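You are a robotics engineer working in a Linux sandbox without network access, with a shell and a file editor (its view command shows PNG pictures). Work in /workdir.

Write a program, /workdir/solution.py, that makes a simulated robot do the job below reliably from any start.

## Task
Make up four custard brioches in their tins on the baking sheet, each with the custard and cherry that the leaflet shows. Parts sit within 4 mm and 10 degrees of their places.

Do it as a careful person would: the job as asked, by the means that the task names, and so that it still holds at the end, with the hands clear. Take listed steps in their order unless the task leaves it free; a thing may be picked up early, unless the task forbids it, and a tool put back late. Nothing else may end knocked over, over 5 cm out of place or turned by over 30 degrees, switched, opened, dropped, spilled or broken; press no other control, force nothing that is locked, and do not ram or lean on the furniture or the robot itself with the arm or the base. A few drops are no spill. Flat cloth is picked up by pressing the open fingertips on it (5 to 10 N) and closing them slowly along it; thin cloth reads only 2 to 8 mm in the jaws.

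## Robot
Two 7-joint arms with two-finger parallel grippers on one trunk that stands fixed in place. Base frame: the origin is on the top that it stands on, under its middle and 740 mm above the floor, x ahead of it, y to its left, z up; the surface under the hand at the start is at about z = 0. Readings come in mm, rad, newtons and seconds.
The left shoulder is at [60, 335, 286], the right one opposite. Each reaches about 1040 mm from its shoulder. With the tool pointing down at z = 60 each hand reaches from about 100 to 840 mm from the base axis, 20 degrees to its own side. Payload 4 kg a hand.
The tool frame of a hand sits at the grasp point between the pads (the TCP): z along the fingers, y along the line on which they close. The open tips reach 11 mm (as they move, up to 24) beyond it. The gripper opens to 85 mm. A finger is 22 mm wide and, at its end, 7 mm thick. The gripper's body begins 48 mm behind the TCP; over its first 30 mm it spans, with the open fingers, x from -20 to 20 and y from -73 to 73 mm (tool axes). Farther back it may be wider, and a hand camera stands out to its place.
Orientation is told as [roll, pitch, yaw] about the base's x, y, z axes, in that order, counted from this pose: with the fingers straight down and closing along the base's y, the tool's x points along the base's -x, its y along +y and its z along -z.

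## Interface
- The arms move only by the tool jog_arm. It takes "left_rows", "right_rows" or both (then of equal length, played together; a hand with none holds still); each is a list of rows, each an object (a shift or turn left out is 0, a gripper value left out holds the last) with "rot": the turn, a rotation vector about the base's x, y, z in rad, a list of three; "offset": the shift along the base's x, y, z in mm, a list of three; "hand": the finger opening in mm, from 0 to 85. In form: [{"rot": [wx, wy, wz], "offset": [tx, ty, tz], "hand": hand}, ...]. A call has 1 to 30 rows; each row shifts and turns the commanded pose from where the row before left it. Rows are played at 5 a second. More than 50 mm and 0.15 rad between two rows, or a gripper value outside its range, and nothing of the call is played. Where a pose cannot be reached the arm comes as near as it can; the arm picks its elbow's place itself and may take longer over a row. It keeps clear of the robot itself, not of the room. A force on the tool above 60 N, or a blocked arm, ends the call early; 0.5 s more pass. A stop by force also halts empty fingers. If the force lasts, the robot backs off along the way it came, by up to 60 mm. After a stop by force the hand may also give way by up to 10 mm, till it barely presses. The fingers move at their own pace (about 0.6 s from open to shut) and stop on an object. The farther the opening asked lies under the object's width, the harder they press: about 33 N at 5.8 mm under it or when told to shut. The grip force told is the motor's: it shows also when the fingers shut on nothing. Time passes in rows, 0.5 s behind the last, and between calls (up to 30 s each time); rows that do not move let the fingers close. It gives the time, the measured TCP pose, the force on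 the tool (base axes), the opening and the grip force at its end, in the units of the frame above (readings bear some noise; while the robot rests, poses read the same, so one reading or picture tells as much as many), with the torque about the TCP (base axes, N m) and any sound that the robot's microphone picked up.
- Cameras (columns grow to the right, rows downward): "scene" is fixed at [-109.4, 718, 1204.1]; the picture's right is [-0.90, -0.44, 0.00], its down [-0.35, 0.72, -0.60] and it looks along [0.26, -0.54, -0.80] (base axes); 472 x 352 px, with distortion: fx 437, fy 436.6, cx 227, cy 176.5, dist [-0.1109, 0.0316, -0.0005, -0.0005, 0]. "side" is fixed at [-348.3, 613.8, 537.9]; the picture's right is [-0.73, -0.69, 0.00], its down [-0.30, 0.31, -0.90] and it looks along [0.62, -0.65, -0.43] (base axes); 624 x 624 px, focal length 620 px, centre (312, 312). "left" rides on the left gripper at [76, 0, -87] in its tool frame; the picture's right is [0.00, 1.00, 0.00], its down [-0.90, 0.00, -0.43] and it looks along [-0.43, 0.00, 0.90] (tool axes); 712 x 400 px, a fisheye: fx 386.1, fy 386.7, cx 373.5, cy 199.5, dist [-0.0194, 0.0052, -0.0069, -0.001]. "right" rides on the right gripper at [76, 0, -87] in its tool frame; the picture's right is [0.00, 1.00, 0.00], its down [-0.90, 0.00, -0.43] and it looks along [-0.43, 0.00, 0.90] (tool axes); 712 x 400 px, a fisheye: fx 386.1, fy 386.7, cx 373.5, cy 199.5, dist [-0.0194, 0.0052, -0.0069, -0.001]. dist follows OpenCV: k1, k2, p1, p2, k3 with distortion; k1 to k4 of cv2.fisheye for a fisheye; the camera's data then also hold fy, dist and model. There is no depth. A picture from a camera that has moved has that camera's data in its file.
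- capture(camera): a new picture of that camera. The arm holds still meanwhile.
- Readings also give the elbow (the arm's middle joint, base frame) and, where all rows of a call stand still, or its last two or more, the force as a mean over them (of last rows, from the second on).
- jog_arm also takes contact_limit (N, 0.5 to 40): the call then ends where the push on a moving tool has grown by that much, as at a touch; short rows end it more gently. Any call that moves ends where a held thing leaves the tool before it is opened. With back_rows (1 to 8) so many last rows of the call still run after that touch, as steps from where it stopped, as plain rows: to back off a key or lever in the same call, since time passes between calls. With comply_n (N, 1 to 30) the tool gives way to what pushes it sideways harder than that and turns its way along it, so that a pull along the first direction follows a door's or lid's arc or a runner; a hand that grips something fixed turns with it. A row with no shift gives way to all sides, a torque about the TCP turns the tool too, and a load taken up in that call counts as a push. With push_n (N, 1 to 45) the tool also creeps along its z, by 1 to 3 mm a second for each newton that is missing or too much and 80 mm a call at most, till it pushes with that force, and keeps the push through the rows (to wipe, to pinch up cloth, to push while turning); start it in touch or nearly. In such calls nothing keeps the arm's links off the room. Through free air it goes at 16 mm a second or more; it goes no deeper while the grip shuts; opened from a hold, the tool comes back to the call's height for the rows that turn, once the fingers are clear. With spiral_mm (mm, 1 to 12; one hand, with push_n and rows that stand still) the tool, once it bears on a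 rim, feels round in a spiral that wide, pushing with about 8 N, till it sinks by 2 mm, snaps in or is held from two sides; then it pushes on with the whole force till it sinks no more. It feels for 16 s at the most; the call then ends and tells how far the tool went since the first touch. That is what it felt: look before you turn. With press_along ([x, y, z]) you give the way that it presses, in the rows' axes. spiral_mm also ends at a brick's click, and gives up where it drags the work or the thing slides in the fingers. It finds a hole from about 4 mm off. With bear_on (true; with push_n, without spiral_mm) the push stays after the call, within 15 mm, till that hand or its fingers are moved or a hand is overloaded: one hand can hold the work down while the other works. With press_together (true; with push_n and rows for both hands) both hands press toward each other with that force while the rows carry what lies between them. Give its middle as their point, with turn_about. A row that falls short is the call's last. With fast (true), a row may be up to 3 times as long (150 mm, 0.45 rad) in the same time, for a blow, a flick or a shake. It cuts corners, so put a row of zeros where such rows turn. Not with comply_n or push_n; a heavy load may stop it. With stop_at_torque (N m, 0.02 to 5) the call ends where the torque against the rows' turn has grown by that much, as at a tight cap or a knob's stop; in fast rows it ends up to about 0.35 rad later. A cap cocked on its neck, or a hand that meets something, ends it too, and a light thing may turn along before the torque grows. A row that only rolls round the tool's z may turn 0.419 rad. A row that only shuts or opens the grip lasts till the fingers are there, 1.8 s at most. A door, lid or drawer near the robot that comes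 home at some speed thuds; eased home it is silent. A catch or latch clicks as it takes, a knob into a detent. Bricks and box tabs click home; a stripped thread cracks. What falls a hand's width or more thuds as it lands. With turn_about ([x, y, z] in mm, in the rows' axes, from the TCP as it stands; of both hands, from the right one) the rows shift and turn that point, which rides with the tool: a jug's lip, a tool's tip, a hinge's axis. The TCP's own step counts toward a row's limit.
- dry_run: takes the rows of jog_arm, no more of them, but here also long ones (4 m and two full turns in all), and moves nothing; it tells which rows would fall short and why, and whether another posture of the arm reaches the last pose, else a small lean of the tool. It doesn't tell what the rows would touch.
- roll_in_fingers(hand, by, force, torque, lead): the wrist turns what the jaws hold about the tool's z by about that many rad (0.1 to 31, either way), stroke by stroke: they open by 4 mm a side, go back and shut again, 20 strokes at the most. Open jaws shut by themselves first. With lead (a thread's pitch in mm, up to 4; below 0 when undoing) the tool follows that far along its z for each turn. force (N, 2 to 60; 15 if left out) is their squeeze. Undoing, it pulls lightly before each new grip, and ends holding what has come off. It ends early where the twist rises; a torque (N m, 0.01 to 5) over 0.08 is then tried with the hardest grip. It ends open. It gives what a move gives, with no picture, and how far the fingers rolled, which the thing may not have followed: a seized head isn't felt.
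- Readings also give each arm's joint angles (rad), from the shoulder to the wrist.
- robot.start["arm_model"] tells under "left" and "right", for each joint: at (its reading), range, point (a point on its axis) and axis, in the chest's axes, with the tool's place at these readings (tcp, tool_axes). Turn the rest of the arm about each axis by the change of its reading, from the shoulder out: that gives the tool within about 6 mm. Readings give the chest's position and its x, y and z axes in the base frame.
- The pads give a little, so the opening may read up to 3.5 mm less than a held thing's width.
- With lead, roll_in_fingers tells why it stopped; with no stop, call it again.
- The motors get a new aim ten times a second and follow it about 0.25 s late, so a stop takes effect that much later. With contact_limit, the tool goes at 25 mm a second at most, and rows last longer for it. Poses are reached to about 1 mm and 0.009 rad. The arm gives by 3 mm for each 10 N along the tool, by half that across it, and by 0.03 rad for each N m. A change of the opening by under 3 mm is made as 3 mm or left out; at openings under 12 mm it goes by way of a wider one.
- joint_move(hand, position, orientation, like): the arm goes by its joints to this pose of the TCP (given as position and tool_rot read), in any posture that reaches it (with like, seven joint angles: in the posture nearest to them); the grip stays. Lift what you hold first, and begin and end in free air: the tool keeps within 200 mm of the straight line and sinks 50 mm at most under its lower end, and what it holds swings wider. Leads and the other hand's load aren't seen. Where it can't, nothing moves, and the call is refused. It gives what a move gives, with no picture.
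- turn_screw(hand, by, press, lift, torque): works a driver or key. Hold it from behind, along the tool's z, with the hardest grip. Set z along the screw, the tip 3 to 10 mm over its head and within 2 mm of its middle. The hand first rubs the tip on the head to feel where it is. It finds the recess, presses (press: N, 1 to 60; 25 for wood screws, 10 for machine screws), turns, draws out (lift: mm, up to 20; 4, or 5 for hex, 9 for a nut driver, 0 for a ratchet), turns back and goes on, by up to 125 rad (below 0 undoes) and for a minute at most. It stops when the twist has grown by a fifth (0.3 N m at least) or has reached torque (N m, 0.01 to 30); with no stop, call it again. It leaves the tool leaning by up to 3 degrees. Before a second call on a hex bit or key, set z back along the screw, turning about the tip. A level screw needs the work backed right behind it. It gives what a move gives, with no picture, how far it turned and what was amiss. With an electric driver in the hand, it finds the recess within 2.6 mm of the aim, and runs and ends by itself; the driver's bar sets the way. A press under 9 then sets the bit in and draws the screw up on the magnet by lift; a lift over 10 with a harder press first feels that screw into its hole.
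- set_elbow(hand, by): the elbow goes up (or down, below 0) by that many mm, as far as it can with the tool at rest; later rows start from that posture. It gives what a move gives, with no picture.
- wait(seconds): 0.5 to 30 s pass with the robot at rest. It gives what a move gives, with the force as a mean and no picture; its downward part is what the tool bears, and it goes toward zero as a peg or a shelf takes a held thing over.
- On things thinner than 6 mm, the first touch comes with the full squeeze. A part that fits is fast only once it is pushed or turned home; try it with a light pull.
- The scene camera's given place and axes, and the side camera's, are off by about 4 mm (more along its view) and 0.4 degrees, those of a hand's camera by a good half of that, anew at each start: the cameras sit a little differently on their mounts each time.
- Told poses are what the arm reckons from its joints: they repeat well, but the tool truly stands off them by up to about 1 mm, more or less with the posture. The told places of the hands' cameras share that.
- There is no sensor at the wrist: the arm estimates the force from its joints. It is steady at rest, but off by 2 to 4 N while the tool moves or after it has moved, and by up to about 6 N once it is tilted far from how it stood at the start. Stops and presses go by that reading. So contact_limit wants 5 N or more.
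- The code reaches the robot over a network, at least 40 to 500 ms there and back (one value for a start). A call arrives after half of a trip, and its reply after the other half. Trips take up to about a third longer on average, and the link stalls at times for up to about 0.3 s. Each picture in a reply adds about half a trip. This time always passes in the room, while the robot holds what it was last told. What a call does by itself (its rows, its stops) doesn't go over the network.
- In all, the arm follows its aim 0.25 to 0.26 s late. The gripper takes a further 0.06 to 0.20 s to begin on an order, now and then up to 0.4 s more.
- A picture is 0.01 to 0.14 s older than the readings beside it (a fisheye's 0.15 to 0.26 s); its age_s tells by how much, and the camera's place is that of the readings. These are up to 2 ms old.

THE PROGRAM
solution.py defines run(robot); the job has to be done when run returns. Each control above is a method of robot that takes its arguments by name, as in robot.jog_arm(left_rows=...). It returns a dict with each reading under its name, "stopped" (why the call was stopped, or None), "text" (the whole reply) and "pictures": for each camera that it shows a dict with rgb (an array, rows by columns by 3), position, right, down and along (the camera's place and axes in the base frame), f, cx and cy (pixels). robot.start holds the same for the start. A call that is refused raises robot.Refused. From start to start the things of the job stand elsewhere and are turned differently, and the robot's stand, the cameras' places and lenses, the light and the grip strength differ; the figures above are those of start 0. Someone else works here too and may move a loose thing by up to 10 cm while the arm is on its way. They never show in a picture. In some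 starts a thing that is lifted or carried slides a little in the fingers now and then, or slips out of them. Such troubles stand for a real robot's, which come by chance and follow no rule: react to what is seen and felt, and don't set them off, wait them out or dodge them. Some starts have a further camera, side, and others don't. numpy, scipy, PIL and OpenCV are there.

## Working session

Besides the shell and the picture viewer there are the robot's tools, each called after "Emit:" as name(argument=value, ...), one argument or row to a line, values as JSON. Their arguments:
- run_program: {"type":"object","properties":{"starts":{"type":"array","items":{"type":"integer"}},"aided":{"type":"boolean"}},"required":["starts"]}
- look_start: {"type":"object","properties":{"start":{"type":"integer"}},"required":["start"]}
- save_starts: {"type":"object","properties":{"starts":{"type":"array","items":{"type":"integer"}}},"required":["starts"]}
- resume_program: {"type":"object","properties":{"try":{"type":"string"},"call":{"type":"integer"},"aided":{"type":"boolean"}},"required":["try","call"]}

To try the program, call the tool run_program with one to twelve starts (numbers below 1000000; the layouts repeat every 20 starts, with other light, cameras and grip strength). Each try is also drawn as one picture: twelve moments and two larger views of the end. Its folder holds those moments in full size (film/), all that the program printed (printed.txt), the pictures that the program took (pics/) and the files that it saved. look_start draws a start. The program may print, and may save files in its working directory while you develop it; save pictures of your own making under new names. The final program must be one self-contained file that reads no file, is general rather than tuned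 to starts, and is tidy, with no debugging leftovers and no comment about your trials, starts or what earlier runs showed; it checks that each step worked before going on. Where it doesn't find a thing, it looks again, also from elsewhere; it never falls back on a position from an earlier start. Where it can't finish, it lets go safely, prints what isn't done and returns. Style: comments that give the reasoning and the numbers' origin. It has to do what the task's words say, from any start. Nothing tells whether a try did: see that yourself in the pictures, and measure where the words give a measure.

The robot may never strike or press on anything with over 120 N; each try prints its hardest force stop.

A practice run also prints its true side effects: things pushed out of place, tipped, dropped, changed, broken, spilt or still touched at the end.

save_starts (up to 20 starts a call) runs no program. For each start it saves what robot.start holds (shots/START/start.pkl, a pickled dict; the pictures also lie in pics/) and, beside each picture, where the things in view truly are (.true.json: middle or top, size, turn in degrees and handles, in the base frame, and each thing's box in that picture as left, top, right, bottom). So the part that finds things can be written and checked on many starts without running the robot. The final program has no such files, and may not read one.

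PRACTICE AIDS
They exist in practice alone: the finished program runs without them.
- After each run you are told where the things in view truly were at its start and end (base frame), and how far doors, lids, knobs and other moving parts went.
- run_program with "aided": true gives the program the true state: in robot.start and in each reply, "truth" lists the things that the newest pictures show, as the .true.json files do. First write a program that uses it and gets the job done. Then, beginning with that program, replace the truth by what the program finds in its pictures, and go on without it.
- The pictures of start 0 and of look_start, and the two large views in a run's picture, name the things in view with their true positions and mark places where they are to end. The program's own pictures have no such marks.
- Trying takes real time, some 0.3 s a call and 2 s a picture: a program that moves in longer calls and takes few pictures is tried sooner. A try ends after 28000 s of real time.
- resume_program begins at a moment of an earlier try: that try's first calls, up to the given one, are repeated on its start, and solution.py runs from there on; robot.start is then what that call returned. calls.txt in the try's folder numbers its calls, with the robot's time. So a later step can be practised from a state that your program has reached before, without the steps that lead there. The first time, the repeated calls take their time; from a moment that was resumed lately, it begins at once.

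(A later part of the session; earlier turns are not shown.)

```bash
cd /workdir && ls -la . src && cat src/a_head.py src/b_view.py
```

```text
.:
total 3704
drwxr-xr-x  7 agent agent    4096 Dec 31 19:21 .
drwxr-xr-x 22 root  root     4096 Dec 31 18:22 ..
-rw-r--r--  1 agent agent    1363 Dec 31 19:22 dev.py
-rw-r--r--  1 agent agent     368 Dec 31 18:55 ds.py
-rw-r--r--  1 agent agent   54713 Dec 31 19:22 lib.py
-rw-r--r--  1 agent agent       0 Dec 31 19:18 log.txt
-rw-r--r--  1 agent agent 1309205 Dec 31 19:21 m0.png
-rw-r--r--  1 agent agent 2217621 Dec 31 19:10 m1.png
-rw-r--r--  1 agent agent     820 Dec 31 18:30 mos.py
-rw-r--r--  1 agent agent    1126 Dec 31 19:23 o0
-rw-r--r--  1 agent agent    1354 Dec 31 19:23 o1
drwxr-xr-x  2 agent agent    4096 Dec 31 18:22 pics
drwxr-xr-x 24 agent agent    4096 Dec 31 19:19 runs
drwxr-xr-x 22 agent agent    4096 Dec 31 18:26 shots
-rw-r--r--  1 agent agent   55283 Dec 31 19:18 solution.py
drwxr-xr-x  2 agent agent    4096 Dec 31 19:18 src
drwxr-xr-x  3 agent agent    4096 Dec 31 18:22 start0
-rw-r--r--  1 agent agent     653 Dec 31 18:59 t1.py
-rw-r--r--  1 agent agent     890 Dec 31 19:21 t10.py
-rw-r--r--  1 agent agent    2056 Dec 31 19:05 t2.py
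-rw-r--r--  1 agent agent    1169 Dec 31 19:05 t3.py
-rw-r--r--  1 agent agent     942 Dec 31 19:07 t4.py
-rw-r--r--  1 agent agent    2166 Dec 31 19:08 t5.py
-rw-r--r--  1 agent agent     716 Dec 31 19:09 t6.py
-rw-r--r--  1 agent agent     600 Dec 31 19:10 t7.py
-rw-r--r--  1 agent agent    1461 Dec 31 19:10 t8.py
-rw-r--r--  1 agent agent     739 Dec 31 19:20 t9.py
-rw-r--r--  1 agent agent    2911 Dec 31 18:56 t_col.py
-rw-r--r--  1 agent agent     597 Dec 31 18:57 t_cus.py
-rw-r--r--  1 agent agent    1875 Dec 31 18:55 t_fing.py
-rw-r--r--  1 agent agent     503 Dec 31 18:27 tab.py
-rw-r--r--  1 agent agent   29518 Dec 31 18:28 tab.txt
-rw-r--r--  1 agent agent    1434 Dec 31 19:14 tt.py

src:
total 92
drwxr-xr-x 2 agent agent  4096 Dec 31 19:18 .
drwxr-xr-x 7 agent agent  4096 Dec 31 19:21 ..
-rw-r--r-- 1 agent agent  1667 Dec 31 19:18 a_head.py
-rw-r--r-- 1 agent agent 17541 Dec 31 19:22 b_view.py
-rw-r--r-- 1 agent agent  6758 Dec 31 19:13 c_parts.py
-rw-r--r-- 1 agent agent 21575 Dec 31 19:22 d_scene.py
-rw-r--r-- 1 agent agent  7172 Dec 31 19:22 e_arm.py
-rw-r--r-- 1 agent agent  3561 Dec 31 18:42 x_base.py
-rw-r--r-- 1 agent agent  1963 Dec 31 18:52 x_data.py
-rw-r--r-- 1 agent agent  2438 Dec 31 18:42 x_grip.py
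-rw-r--r-- 1 agent agent  1451 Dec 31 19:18 x_log.py
-rw-r--r-- 1 agent agent  1012 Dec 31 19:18 x_survey.py
"""Make up four custard brioches on the ringed baking sheet, in the leaflet's order.

The hand cameras survey the board and fit a solid of revolution to every part. Each part is looked
at again from close by, stood up first if it has tipped over, gripped just under its width, measured
in the fingers, set into its seat and checked there. Units are mm, rad and N, in the base frame.
"""
import heapq
import itertools
from dataclasses import dataclass
from functools import lru_cache

import cv2
import numpy as np
from scipy.spatial.transform import Rotation

UP = np.array([0.0, 0.0, 1.0])
DOWN_AXES = np.diag([-1.0, 1.0, -1.0])  # the tool's axes at roll = pitch = yaw = 0


def unit(v):
    return v / (np.linalg.norm(v, axis=-1, keepdims=True) + 1e-12)


def turn(rotvec):
    return Rotation.from_rotvec(rotvec).as_matrix()


def level(angle):
    """The level unit vector with this heading."""
    return np.array([np.cos(angle), np.sin(angle), 0.0])


def wrap(angle):
    return (angle + np.pi) % (2 * np.pi) - np.pi


def heading_of(v):
    return np.arctan2(v[1], v[0])


def frame_about(axis):
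    """Some right-handed frame (as columns) whose z is this axis."""
    x = unit(np.cross([0.0, 1.0, 0.0] if abs(axis[1]) < 0.9 else [1.0, 0.0, 0.0], axis))
    return np.column_stack([x, np.cross(axis, x), axis])


def circle(radius, z, count):
    a = np.arange(count) * 2 * np.pi / count
    return np.column_stack([radius * np.cos(a), radius * np.sin(a), np.full(count, float(z))])


def ramp(x, zero, one):
    """0 at `zero`, 1 at `one`, straight between: a soft threshold in either direction."""
    return np.clip((x - zero) / (one - zero), 0.0, 1.0)


# ---------------------------------------------------------------------------------------- the hand

CAMERA_AT = np.array([76.0, 0.0, -87.0])  # the hand camera in the tool frame, as specified
CAMERA_ALONG = unit(np.array([-0.43, 0.0, 0.90]))


def tip_reach(opening):
    """How far the tips stand beyond the TCP. They swing on 57 mm links: 24 shut, 11 wide open."""
    return 24.2 - 57.15 + np.sqrt(57.15 ** 2 - (opening / 2 - 5.3) ** 2)


def finger_blocks(opening):
    """Pad, finger back, knuckle and links of both fingers, each as the corners of a convex block.

    The pad is the specified 22 x 7 mm; the rest is traced from the hand camera's view of it.
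    """
    y, z = opening / 2, tip_reach(opening)
    sections = [
        (11.0, [(y, z), (y + 7, z), (y + 7, z - 38), (y, z - 38)]),
        (7.0, [(y + 7, z - 4), (y + 12, z - 12), (y + 14, z - 38), (y + 7, z - 38)]),
        (19.5, [(y + 2, z - 43), (y + 7, z - 38), (y + 13, z - 42), (22, -66), (5, -66)]),
        (14.0, [(y + 7, z - 38), (y + 27, z - 42), (y + 32, z - 49), (56, -70), (38, -70)]),
    ]
    return [np.array([(sx * half, sy * a, b) for a, b in outline for sx in (-1, 1)])
            for half, outline in sections for sy in (-1, 1)]


@lru_cache(None)
def hand_cloud(opening):
    """Points all over the hand in the tool frame, and the extra room that each of them is given.

    The blocks behind the fingers are traced from side views and so are known less well.
    """
    def box(x, y, z):
        return np.array(list(itertools.product(x, y, z)), float)

    camera = CAMERA_AT + box((-14, 14), (-14, 14), (-28, 1)) @ turn([0, np.arcsin(CAMERA_ALONG[0]), 0]).T
    blocks = [(block, 0.0 if k < 4 else 1.5) for k, block in enumerate(finger_blocks(opening))]
    blocks += [(block, 5.0) for block in (
        box((-20, 20), (-70, 70), (-98, -55)),  # the body with its links
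        box((-62, 40), (-25, 25), (-130, -85)),  # its base with the plug
        np.vstack([circle(47, -110, 8), circle(47, -330, 8)]),  # the wrist
        box((30, 82), (-45, 45), (-165, -140)),  # the wrist's own sensor bar
        camera)]
    points, extra = [], []
    for block, margin in blocks:
        cell = 4.0 + 2 * margin
        filled = np.vstack([np.linspace(a, b, int(np.linalg.norm(a - b) / cell) + 2)
                            for a, b in itertools.combinations(block, 2)])
        filled = np.vstack([block, filled[np.unique(np.round(filled / cell), axis=0, return_index=True)[1]]])
        points.append(filled), extra.append(np.full(len(filled), margin))
    return np.vstack(points), np.concatenate(extra)


# ---------------------------------------------------------------------------------------- pictures

@dataclass
class Lens:
    """What sets one hand camera apart from its told data."""
    mount: np.ndarray  # a shift and a turn, in the tool's axes
    cast: np.ndarray  # its log R/G and log G/B for grey things


class View:
    """A hand camera's picture: its geometry, its colours and the edges in it."""

    def __init__(self, picture, tool_at, tool_axes, opening, lens):
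        self.picture, self.opening = picture, opening
        self.tool_at, self.tool_axes = tool_at, tool_axes
        self.rgb = cv2.GaussianBlur(picture["rgb"].astype(np.float32), (0, 0), 0.8)
        self.correct(lens)

    def correct(self, lens):
        p = self.picture
        self.eye = p["position"] + self.tool_axes @ lens.mount[:3]
        self.axes = np.array([p["right"], p["down"], p["along"]]) @ turn(self.tool_axes @ lens.mount[3:]).T
        hidden = np.zeros(p["rgb"].shape[:2], np.uint8)
        for block in finger_blocks(self.opening):
            hull = cv2.convexHull(self.project(self.tool_at + block @ self.tool_axes.T).round().astype(np.int32))
            cv2.fillConvexPoly(hidden, hull, 1)
        self.clear = cv2.dilate(hidden, np.ones((7, 7), np.uint8)) == 0
        self._balance(lens.cast)
        self._likeness = {}

    def ratios(self):
        """Log R/G, log G/B and log brightness: shade changes only the last."""
        log = np.log(cv2.GaussianBlur(self.rgb, (0, 0), 0.75) + 6)
        return log[..., 0] - log[..., 1], log[..., 1] - log[..., 2], log.mean(axis=2)

    def _balance(self, cast):
        """Brightness, hue and tint, with the board as the reference.

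        The board is the commonest warm colour in every view. Against the grey table its ratios are
        R/G = e^0.27 and G/B = e^0.28, which takes out each picture's exposure and local light.
        """
        red, yellow, light = self.ratios()
        red, yellow = red - float(cast[0]), yellow - float(cast[1])
        wood = self.clear & (red > 0.15) & (red < 0.5) & (yellow > 0.1) & (yellow < 0.5)
        if wood.sum() > 8000:
            red, yellow = red - np.median(red[wood]) + 0.27, yellow - np.median(yellow[wood]) + 0.28
            self.light = light - np.median(light[wood])
        else:
            self.light = light - np.median(light[self.clear]) + 0.2  # the grey top is that much lighter
        self.hue = np.degrees(np.arctan2(yellow, red))
        self.tint = np.hypot(red, yellow)

    def likeness(self, colour):
        """How much each pixel looks like this colour, from 0 to 1.

        Measured hue and tint: red 1 deg, 1.1; chocolate 30, 0.33; wood 47, 0.39; dough 66, 0.3;
        vanilla 75, 0.75; green 130, 0.9; metal and table top under 0.1. The limits lie midway.
        """
        if colour not in self._likeness:
            h, t, light = self.hue, self.tint, self.light
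            rules = {
                "red": lambda: ramp(abs(h), 24, 14) * ramp(t, 0.35, 0.6),
                "green": lambda: ramp(h, 92, 108) * ramp(t, 0.2, 0.4),
                "vanilla": lambda: ramp(abs(h - 78), 19, 12) * ramp(t, 0.45, 0.6),
                "dough": lambda: ramp(abs(h - 70), 17, 11) * ramp(t, 0.11, 0.19) * ramp(t, 0.62, 0.5),
                "chocolate": lambda: (ramp(abs(h - 20), 23, 16) * ramp(t, 0.09, 0.17) * ramp(t, 0.7, 0.55)
                                      * ramp(light, 0.25, 0.0)),
                "wood": lambda: ramp(abs(h - 46), 13, 8) * ramp(t, 0.15, 0.25) * ramp(t, 0.65, 0.55),
                "black": lambda: ramp(t, 0.27, 0.17) * ramp(light, -0.2, -0.5),
                "silver": lambda: ramp(t, 0.24, 0.12) * ramp(light, -0.6, -0.3),
                "grey": lambda: ramp(t, 0.24, 0.12),
            }
            self._likeness[colour] = rules[colour]().astype(np.float32)
        return self._likeness[colour]

    def glints(self):
        """How uneven the brightness is around each pixel, from 0 (like the table) to 1."""
        if "glints" not in self._likeness:
            uneven = cv2.GaussianBlur(abs(self.light - cv2.GaussianBlur(self.light, (0, 0), 4)), (0, 0), 4)
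            self._likeness["glints"] = ramp(uneven, 0.015, 0.05).astype(np.float32)
        return self._likeness["glints"]

    def project(self, points):
        """Pixels of these points (OpenCV's fisheye model)."""
        p = self.picture
        q = (points - self.eye) @ self.axes.T
        off = np.hypot(q[..., 0], q[..., 1]) + 1e-9
        angle = np.minimum(np.arctan2(off, q[..., 2]), 1.35)  # the lens model folds back past this
        k, a2 = p["dist"], angle * angle
        scale = angle * (1 + a2 * (k[0] + a2 * (k[1] + a2 * (k[2] + a2 * k[3])))) / off
        return np.stack([p["f"] * scale * q[..., 0] + p["cx"], p["fy"] * scale * q[..., 1] + p["cy"]], axis=-1)

    def ray(self, pixel):
        p = self.picture
        lens = np.array([[p["f"], 0, p["cx"]], [0, p["fy"], p["cy"]], [0, 0, 1.0]])
        flat = cv2.fisheye.undistortPoints(np.array([[pixel]], float), lens, np.array(p["dist"], float))
        return unit(np.append(flat[0, 0], 1.0) @ self.axes)

    def sees(self, pixels, past_fingers=True):
        """Which pixels lie well inside the picture and, if asked, clear of the fingers."""
        rows, cols = self.clear.shape
        u, v = pixels[..., 0], pixels[..., 1]
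        inside = (u > 10) & (u < cols - 11) & (v > 4) & (v < rows - 5)
        if not past_fingers:
            return inside
        return inside & self.clear[np.clip(v, 0, rows - 1).astype(int), np.clip(u, 0, cols - 1).astype(int)]

    @staticmethod
    def sample(image, pixels):
        pixels = np.asarray(pixels if pixels.ndim == 3 else pixels[None], np.float32)
        return cv2.remap(image, pixels, None, cv2.INTER_LINEAR, borderMode=cv2.BORDER_REPLICATE)

    def find_edges(self, edges, reach):
        """Search across each model edge for the picture's edge.

        Returns the offsets along the normals (mm), each find's strength (0 to 1) and mm per pixel.
        """
        start = self.project(edges.points)
        across = self.project(edges.points + edges.normals) - start
        grain = 1 / np.linalg.norm(across, axis=1)
        half = int(np.clip(np.ceil(reach / np.median(grain)), 3, 30))
        steps = np.arange(-half - 3, half + 4, dtype=float)
        pixels = start[:, None] + steps[:, None] * unit(across)[:, None]
        rgb = self.sample(self.rgb, pixels)
        step = (rgb[:, 4:-2] - rgb[:, 2:-4]) / (rgb.mean(axis=(1, 2))[:, None, None] + 12)
        lighter = step.mean(axis=2)
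        # Colour steps count double: shadows and wood grain change little but the brightness.
        contrast = np.sqrt(lighter ** 2 + 4 * (step[..., 0] - step[..., 1]) ** 2
                           + 4 * (step[..., 1] - step[..., 2]) ** 2)
        peak = np.zeros_like(contrast, bool)
        peak[:, 1:-1] = (contrast[:, 1:-1] >= contrast[:, :-2]) & (contrast[:, 1:-1] > contrast[:, 2:])
        strength = peak * contrast ** 2 / (contrast ** 2 + edges.faint ** 2)
        strength *= np.where(edges.lighter[:, None] * lighter < 0, 0.1, 1.0)
        if edges.colour:
            like = self.sample(self.likeness(edges.colour), pixels)
            fits = like[:, :-6] * (1 - edges.stands_out * like[:, 6:])
            strength *= np.where(edges.outer[:, None], 0.2 + 0.8 * fits, 1.0)
        offsets = steps[3:-3] * grain[:, None]
        best = np.argmax(strength * np.exp(-0.5 * (offsets / np.maximum(reach, 2 * grain[:, None])) ** 2), axis=1)
        line, best = np.arange(len(best)), np.clip(best, 1, 2 * half - 1)
        a, b, c = (contrast[line, best + k] for k in (-1, 0, 1))
        between = np.clip(0.5 * (a - c) / np.minimum(a - 2 * b + c, -1e-6), -0.5, 0.5)
        return offsets[line, best] + between * grain, strength[line, best], grain


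@dataclass
class Edges:
    """Points on a model's visible edges, with normals square to the line of sight."""
    points: np.ndarray
    normals: np.ndarray
    outer: np.ndarray  # on the silhouette, so that the thing's colour ends there
    lighter: np.ndarray  # +1 or -1 where the picture has to get lighter or darker along the normal
    colour: str = ""
    stands_out: float = 1.0  # 0 for a colour that the background may have as well
    faint: float = 0.1  # the contrast that counts half; about three times the cameras' grain

    def only(self, keep):
        return Edges(self.points[keep], self.normals[keep], self.outer[keep], self.lighter[keep],
                     self.colour, self.stands_out, self.faint)


def silhouette(cloud, eye, count):
    """Evenly spread points and outward normals on the outline of a convex cloud, seen from `eye`."""
    sight = cloud - eye
    flat = sight @ frame_about(unit(sight.mean(axis=0)))
    flat = flat[:, :2] / np.maximum(flat[:, 2:], 1.0)
    ring = cv2.convexHull(flat.astype(np.float32), returnPoints=False)[:, 0]
    ring = np.append(ring, ring[0])
    run = np.append(0, np.cumsum(np.linalg.norm(np.diff(flat[ring], axis=0), axis=1)))
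    at = (np.arange(count) + 0.5) * run[-1] / count
    side = np.searchsorted(run, at) - 1
    a, b = cloud[ring[side]], cloud[ring[side + 1]]
    points = a + (b - a) * ((at - run[side]) / (run[side + 1] - run[side]))[:, None]
    normals = unit(np.cross(b - a, points - eye))
    return points, normals * np.sign(np.sum(normals * (points - cloud.mean(axis=0)), axis=1))[:, None]


def across_sight(points, tangents, outward, eye):
    """Normals of a drawn edge: square to it and to the line of sight, on the `outward` side."""
    normals = unit(np.cross(tangents, points - eye))
    return normals * np.where(np.sum(normals * outward, axis=1) < 0, -1, 1)[:, None]


def fit_edges(edges_of, centre, axes, views, priors, reaches):
    """Shift and turn a rigid model until its edges lie on those in the views.

    `edges_of(centre, axes, view)` gives the visible edges; `priors(centre, axes)` gives what else is
    known, as rows (six slopes, wanted change, tolerance). `reaches` are the shrinking search widths.
    Returns the centre, the axes and, for each view, the edge length seen and the share of it found.
    """
    for reach in reaches:
        slopes, offsets, weights, grains, owner = [], [], [], [], []
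        for k, view in enumerate(views):
            edges = edges_of(centre, axes, view)
            if len(edges.points) >= 8:
                offset, strength, grain = view.find_edges(edges, reach)
                slopes.append(np.hstack([edges.normals, np.cross(edges.points - centre, edges.normals)]))
                offsets.append(offset), weights.append(strength), grains.append(grain)
                owner.append(np.full(len(offset), k))
        if not slopes:
            return centre, axes, np.zeros(len(views)), np.zeros(len(views))
        slope, offset, strength, grain, owner = map(np.concatenate, (slopes, offsets, weights, grains, owner))
        known = np.array([[*row, want] / np.float64(tolerance) for row, want, tolerance in priors(centre, axes)])
        noise = 0.35 + 0.8 * grain  # flutes and lumps, plus most of a pixel
        move = np.zeros(6)
        for _ in range(4):
            miss = (offset - slope @ move) / np.maximum(noise, reach / 3)
            weight = strength / (1 + miss ** 2) ** 2 / noise ** 2 / 3  # neighbours err alike in threes
            normal = slope.T @ (slope * weight[:, None]) + known[:, :6].T @ known[:, :6]
            move = np.linalg.solve(normal + np.diag([1e-3] * 3 + [2.0] * 3),
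                                   slope.T @ (weight * offset) + known[:, :6].T @ known[:, 6])
        centre, axes = centre + move[:3], turn(move[3:]) @ axes
    found = strength * np.exp(-0.5 * ((offset - slope @ move) / noise) ** 2)
    seen = np.bincount(owner, minlength=len(views)).astype(float)
    return centre, axes, seen, np.bincount(owner, found, len(views)) / np.maximum(seen, 1)


def keep_shift(direction, change, tolerance):
    return [*direction, 0, 0, 0], change, tolerance


def keep_turn(direction, change, tolerance):
    return [0, 0, 0, *direction], change, tolerance


def pad_edges(centre, axes, view):
    """The edges of both pads: the light strip on their near side and their dark far outline."""
    y, z = view.opening / 2, tip_reach(view.opening)
    lines = [  # from, to, outward, and whether the picture gets lighter that way
        ((11, y + 1.3, z - 34), (11, y + 1.3, z - 6), (0, 1, 0), 1),
        ((11, y + 6.5, z - 34), (11, y + 6.5, z - 14), (0, 1, 0), -1),
        ((11, y + 2.3, z - 36.7), (11, y + 5.5, z - 36.7), (0, 0, 1), 1),
        ((-11, y, z - 33), (-11, y, z - 7), (-1, 0, 0), 1),
        ((-6, y, z), (6, y, z), (0, 0, 1), 1),
    ]
    rows = []
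    for a, b, outward, lighter in lines:
        for mirror in (np.array([1, 1, 1]), np.array([1, -1, 1])):
            rows += [[*p * mirror, *np.subtract(b, a) * mirror, *outward * mirror, lighter]
                     for p in np.linspace(a, b, 8)]
    rows = np.array(rows, float)
    points = centre + rows[:, :3] @ axes.T
    normals = across_sight(points, rows[:, 3:6] @ axes.T, rows[:, 6:9] @ axes.T, view.eye)
    edges = Edges(points, normals, np.zeros(len(rows), bool), rows[:, 9], faint=0.15)
    return edges.only(view.sees(view.project(points), past_fingers=False))


def find_mount(view):
    """The correction to a hand camera's told place, from where it sees its own open fingers.

    The told place is off by about 2.5 mm and 0.25 degrees. Tying the camera to the pads removes
    that error just where it matters, at the grasp point. Returns the correction and its score.
    """
    at, axes = view.tool_at, view.tool_axes

    def priors(centre, turned):
        twist = Rotation.from_matrix(turned @ axes.T).as_rotvec()
        return [keep_turn(e, -twist @ e, 0.004) for e in np.eye(3)]

    guesses = [at + a * view.axes[0] + b * view.axes[1] for a in (-5, 0, 5) for b in (-5, 0, 5)]
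    fits = [fit_edges(pad_edges, g, axes, [view], priors, (4, 3, 2, 1, 1)) for g in guesses]
    centre, turned, _, found = max(fits, key=lambda f: f[3][0])
    # The pads seem moved by this much; in truth the camera has moved the opposite way.
    back = axes @ turned.T
    eye = at + back @ (view.eye - centre)
    return np.append(axes.T @ (eye - view.eye), axes.T @ Rotation.from_matrix(back).as_rotvec()), found[0]




def calibrate(views):
    """A camera's Lens, from its views of the whole table with the fingers open."""
    mounts, scores = map(np.array, zip(*(find_mount(view) for view in views)))
    # Table and sheet are the coolest large surfaces and fill well over a third of these views.
    ratios = np.vstack([np.dstack(view.ratios()[:2])[view.clear][::7] for view in views])
    warmth = ratios.sum(axis=1)
    low, high = np.percentile(warmth, (5, 35))
    return Lens(np.median(mounts[scores > 0.85 * scores.max()], axis=0),
                np.median(ratios[(warmth > low) & (warmth < high)], axis=0))
```

```bash
cd /workdir && cat src/c_parts.py src/e_arm.py
```

```text
# ------------------------------------------------------------------------------------------- parts

def corner_gap(out, past):
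    """The distance to a solid, from those to its side and to its end; below zero inside it."""
    return np.where((out > 0) & (past > 0), np.hypot(out, past), np.maximum(out, past))


@dataclass(eq=False)
class Kind:
    """A sort of part: a solid of revolution about its middle, traced from close-up pictures."""
    name: str
    outline: list  # (radius, height) from the foot to the top
    lip: tuple  # (radius, height) of the edge of its hollow
    lying: float  # its tilt when it lies on its side
    seated: float  # the height of its middle over the sheet's floor in the finished brioche
    girth: float  # the height at which flat jaws meet it
    squeeze: float  # the opening to ask for when gripping it
    rights: float  # let go at up to this tilt it rocks upright: well under half its toppling angle

    def __post_init__(self):
        self.radii, self.heights = np.array(self.outline, float).T
        self.radius, self.half = self.radii.max(), self.heights[-1]
        self.cloud = np.vstack([circle(r, z, 32) for r, z in self.outline])

    def depth(self, axis):
        """How far its lowest point lies under its middle when its axis points this way."""
        return np.max(self.radii * np.hypot(axis[0], axis[1]) - self.heights * axis[2])


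# The soft parts' openings give 3 to 4 N, half of what dents them; the rigid tin's gives 18 N.
TIN = Kind("tin", [(17.5, -12.5), (28.4, 12.5)], (28.2, 12.5),
           lying=1.13, seated=12.5, girth=12.0, squeeze=53.0, rights=0.4)
DOUGH = Kind("dough ball", [(12.5, -20), (17.6, -12), (22, -3), (24.4, 6), (24.1, 11), (21.6, 17), (18.5, 20)],
             (15.3, 19.0), lying=1.1, seated=22.0, girth=7.5, squeeze=43.5, rights=0.2)
CUSTARD = Kind("custard", [(11.6, -11), (12.4, -9.5), (12.7, 6), (10.8, 11)], (9.0, 11.0),
               lying=np.pi / 2, seated=41.5, girth=2.0, squeeze=22.0, rights=0.35)
CHERRY = Kind("cherry", [(9.3 * np.sin(a), -8.5 * np.cos(a)) for a in np.linspace(0.2, np.pi - 0.2, 9)],
              (0.0, 8.5), lying=0.0, seated=55.5, girth=0.0, squeeze=16.5, rights=0.0)
KINDS = {"silver": TIN, "black": TIN, "dough": DOUGH, "vanilla": CUSTARD, "chocolate": CUSTARD,
         "red": CHERRY, "green": CHERRY}


@dataclass(eq=False)
class Part:
    colour: str
    centre: np.ndarray
    axis: np.ndarray  # toward its hollow
    score: float = 0.0  # the share of its edges that the pictures bear out

    def __str__(self):
        return self.kind.name if self.kind is DOUGH else f"{self.colour} {self.kind.name}"

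    @property
    def kind(self):
        return KINDS[self.colour]

    @property
    def tilt(self):
        return np.arccos(np.clip(self.axis[2], -1, 1))

    def moved(self, centre, axis):
        return Part(self.colour, np.array(centre, float), np.array(axis, float), self.score)

    def take_over(self, other):
        self.centre, self.axis, self.score = other.centre, other.axis, other.score

    def cloud(self):
        return self.centre + self.kind.cloud @ frame_about(self.axis).T

    def gap(self, points):
        """About how far these points are from it; below zero inside it or its hollow."""
        q = points - self.centre
        z = q @ self.axis
        off_axis = np.sqrt(np.maximum(np.sum(q * q, axis=-1) - z * z, 0))
        return corner_gap(off_axis - np.interp(z, self.kind.heights, self.kind.radii), abs(z) - self.kind.half)

    def through_lip(self, points, eye):
        """Which lines of sight pass through the opening of its hollow."""
        radius, height = self.kind.lip
        middle, sight = self.centre + height * self.axis, eye - points
        share = (middle - points) @ self.axis / np.maximum(sight @ self.axis, 1e-6)
        return np.linalg.norm(points + share[:, None] * sight - middle, axis=1) < radius - 1

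    def hides(self, points, eye):
        sight = unit(eye - points)
        nearest = np.sum((self.centre - points) * sight, axis=1)
        along = np.maximum(nearest[:, None] + np.linspace(-1, 1, 15) * self.kind.radius, 1.5)
        blocked = self.gap(points[:, None] + along[..., None] * sight[:, None]).min(axis=1) < 1.0
        return blocked & ~((self.gap(points) < 1.0) & self.through_lip(points, eye))

    def edges(self, view):
        """Its silhouette and, where they show, the lip of its hollow and the edge of a tin's floor."""
        kind, eye, axes = self.kind, view.eye, frame_about(self.axis)
        size = kind.radius * view.picture["f"] / np.linalg.norm(self.centre - eye)
        count = int(np.clip(2 * size, 20, 60))  # a point every three pixels
        points, normals = silhouette(self.cloud(), eye, count)
        groups = [(points, normals, True, 0)]
        rings = {TIN: [(*kind.lip, 0), (kind.radii[0], 1 - kind.half, 0)], DOUGH: [(*kind.lip, 1)]}.get(kind, [])
        if unit(eye - self.centre - kind.lip[1] * self.axis) @ self.axis > 0.25:
            for radius, height, lighter in rings:
                outward = circle(1.0, 0.0, 2 * count // 3) @ axes.T
                ring = self.centre + radius * outward + height * self.axis
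                keep = np.min(np.sum((points[None] - ring[:, None]) * normals, axis=2), axis=1) > 2.0
                if height < 0:
                    keep &= self.through_lip(ring, eye)
                across = across_sight(ring, np.cross(self.axis, outward), outward, eye)
                groups.append((ring[keep], across[keep], False, lighter))
        points, normals = (np.vstack([g[k] for g in groups]) for k in (0, 1))
        outer, lighter = (np.concatenate([np.full(len(g[0]), g[k]) for g in groups]) for k in (2, 3))
        # Silver mirrors its surroundings, so it has no colour to go by; chocolate is near the wood's.
        return Edges(points, normals, outer, lighter, "" if self.colour == "silver" else self.colour,
                     faint=0.06 if self.colour in ("silver", "chocolate") else 0.1)

    def dimple(self, view):
        """How much lighter a custard's upper face is at its near rim than inside.

        Little light gets into the dimple, which makes this 1.15 or more; the flat foot gives 1 or
        less. Red less blue is used, as that leaves the white highlights out.
        """
        top = self.centre + self.kind.half * UP
        toward = np.arctan2(*(view.eye - top)[1::-1])

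        def shade(radii, spread):
            points = [top + r * level(toward + a) for r in radii for a in np.linspace(-spread, spread, 15)]
            rgb = view.sample(view.rgb, view.project(np.array(points)))[0]
            return max(np.median(rgb[:, 0] - rgb[:, 2]), 1.0)

        return shade((9.5, 10.3, 11.1), 1.2) / shade((3, 4.5, 6, 7), 1.6)


# ---------------------------------------------------------------------------------------- the arms
#
# A pose is (x, y, z, yaw, pitch) of the TCP. With no roll the jaws always close along a level line,
# so whatever they hold can be tipped by the pitch alone. Pitch above 0 brings the camera uppermost.

WRIST, UPPER_ARM, FOREARM = 309.5, 420.8, 314.3  # from robot.start["arm_model"]


class Setback(Exception):
    """A step has not worked; the job takes stock and tries again."""


def attitude(pose):
    c, s, cp, sp = np.cos(pose[3]), np.sin(pose[3]), np.cos(pose[4]), np.sin(pose[4])
    return np.array([[c * cp, -s, c * sp], [s * cp, c, s * sp], [-sp, 0, cp]]) @ DOWN_AXES


def pose_with(local, point, yaw, pitch):
    """The pose that puts this point of the tool frame at that point of the room."""
    pose = np.array([0, 0, 0, yaw, pitch], float)
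    pose[:3] = point - attitude(pose) @ local
    return pose


def shifted(pose, by):
    return pose + [*by, 0, 0]


def spaced(poses, step):
    """The line through these poses in rows of at most `step` mm and 0.13 rad, the first left out."""
    rows = []
    for a, b in zip(poses, poses[1:]):
        count = int(np.ceil(max(np.linalg.norm((b - a)[:3]) / step, np.linalg.norm((b - a)[3:]) / 0.13, 1)))
        rows += list(np.linspace(a, b, count + 1)[1:])
    return rows


class Arm:
    def __init__(self, robot, readings, name):
        self.robot, self.readings, self.name = robot, readings, name
        self.side = 1 if name == "left" else -1
        self.shoulder = SHOULDER * [1, self.side, 1]
        self.rest = np.array([340, 570 * self.side, 200, 0.5 * self.side, 0])  # out of the other's way
        self.lens = Lens(np.zeros(6), np.zeros(2))
        self.yaw = 0.0  # the yaw last asked for: readings alone don't tell a half turn from its opposite

    def reading(self, what):
        return np.array(self.readings[f"{self.name}_{what}"], float)

    @property
    def axes(self):
        return Rotation.from_euler("xyz", self.reading("tool_rot")).as_matrix() @ DOWN_AXES

    @property
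    def pose(self):
        axes = self.axes
        yaw = self.yaw + wrap(heading_of(axes[:, 1]) - np.pi / 2 - self.yaw)
        return np.array([*self.reading("position"), yaw, np.arctan2(axes[2, 0], -axes[2, 2])])

    @property
    def opening(self):
        return float(np.clip(self.reading("grip_width"), 0, 85))

    @property
    def grips(self):
        return self.reading("grip_force") > 0.6  # empty jaws that have stopped read 0.3 N at most

    @property
    def resting(self):
        return np.linalg.norm((self.pose - self.rest)[:3]) < 30

    @property
    def elbow_out(self):
        """The posture that `reaches` describes: upper arm leaning forward, elbow to the outside."""
        joints = self.reading("joint angles")
        return joints[1] > 0.1 and joints[2] < 0.2

    def wrist(self, pose):
        return pose[:3] - WRIST * attitude(pose)[:, 2] - self.shoulder

    def reaches(self, pose):
        """A quick estimate, to sort out poses before dry_run is asked."""
        wrist = self.wrist(pose)
        span = np.linalg.norm(wrist)
        if not 252 < span < 708:  # the elbow's range, with a little to spare
            return False
        # Were the upper arm to pass the vertical, the shoulder would spin round onto its stop.
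        rise = np.arcsin(wrist[2] / span) + np.arccos((UPPER_ARM ** 2 + span ** 2 - FOREARM ** 2) / (2 * UPPER_ARM * span))
        # The last joint leaves about 1 rad of turn inward from the arm's heading and 4 outward.
        return rise < 1.48 and -1.15 < self.side * (pose[3] - heading_of(wrist)) < 4.0

    def across(self, start, goal):
        """Poses from one to the other. The wrist goes straight, but bends out round the shoulder."""
        a, b = self.wrist(start)[:2], self.wrist(goal)[:2]
        nearest = min(np.linalg.norm(a), np.linalg.norm(b), 320)
        count = int(max(np.linalg.norm(b - a) / 30, np.linalg.norm((goal - start)[:3]) / 30,
                        np.linalg.norm((goal - start)[3:]) / 0.12)) + 2
        poses = np.linspace(start, goal, count)
        for pose, wrist in zip(poses, np.linspace(a, b, count)):
            pose[:2] += wrist * max(1, nearest / np.linalg.norm(wrist)) - self.wrist(pose)[:2]
        return poses

    def rows(self, poses):
        """Rows count from the pose as read, so that what was missed before is made up."""
        rows, at, axes = [], self.reading("position"), self.axes
        for pose in poses:
            turned = attitude(pose)
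            rows.append({"offset": (pose[:3] - at).tolist(),
                         "rot": Rotation.from_matrix(turned @ axes.T).as_rotvec().tolist()})
            at, axes = pose[:3], turned
        return rows

    def jog(self, rows, **options):
        self.readings.update(self.robot.jog_arm(**{f"{self.name}_rows": rows}, **options))
        return self.readings["stopped"]

    def can_follow(self, poses):
        some = [poses[k] for k in np.unique(np.linspace(0, len(poses) - 1, 30).round().astype(int))]
        try:
            return "fall short" not in self.robot.dry_run(**{f"{self.name}_rows": self.rows(some)})["text"]
        except self.robot.Refused:
            return False

    def follow(self, poses, step=40, opening=None, **options):
        """Go through these poses and come to rest. Tells whether the last one was reached."""
        ahead = spaced([self.pose, *poses, poses[-1]], step)
        while ahead:
            now, ahead = ahead[:29], ahead[29:]
            rows = self.rows(spaced([self.pose, now[0]], step + 8)[:-1] + now)[:30]
            if opening is not None:
                rows[0]["hand"] = float(opening)
            stopped = self.jog(rows, **options)
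            if stopped:
                self.yaw = min(now, key=lambda p: np.linalg.norm(p[:3] - self.reading("position")))[3]
                return False
            self.yaw = now[-1][3]
            if np.linalg.norm((self.pose - now[-1]) * [1, 1, 1, 100, 100]) > 12:
                return False
        return True

    def trim(self, pose):
        """Take out the last millimetre that a long move leaves."""
        for _ in range(2):
            if np.linalg.norm((self.pose - pose)[:3]) > 0.4:
                self.follow([pose])

    def set_opening(self, opening):
        self.jog([{"hand": float(opening)}, {}])

    def look(self):
        picture = self.robot.capture(camera=self.name)["pictures"][self.name]
        return View(picture, self.reading("position"), self.axes, self.opening, self.lens)

    def turn_elbow_out(self):
        """From the resting pose, which is well clear of everything, change to the usual posture."""
        like = [-1.5, 0.8, -1.3, 2.0, 0.8, 1.2, 2.1]  # the joints at the resting pose in that posture
        try:
            self.readings.update(self.robot.joint_move(hand=self.name, position=self.rest[:3].tolist(),
                                                       orientation=[0.0, 0.0, float(self.rest[3])], like=like))
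            self.yaw = self.rest[3]
        except self.robot.Refused:
            pass  # the other postures work too, with less reach
```

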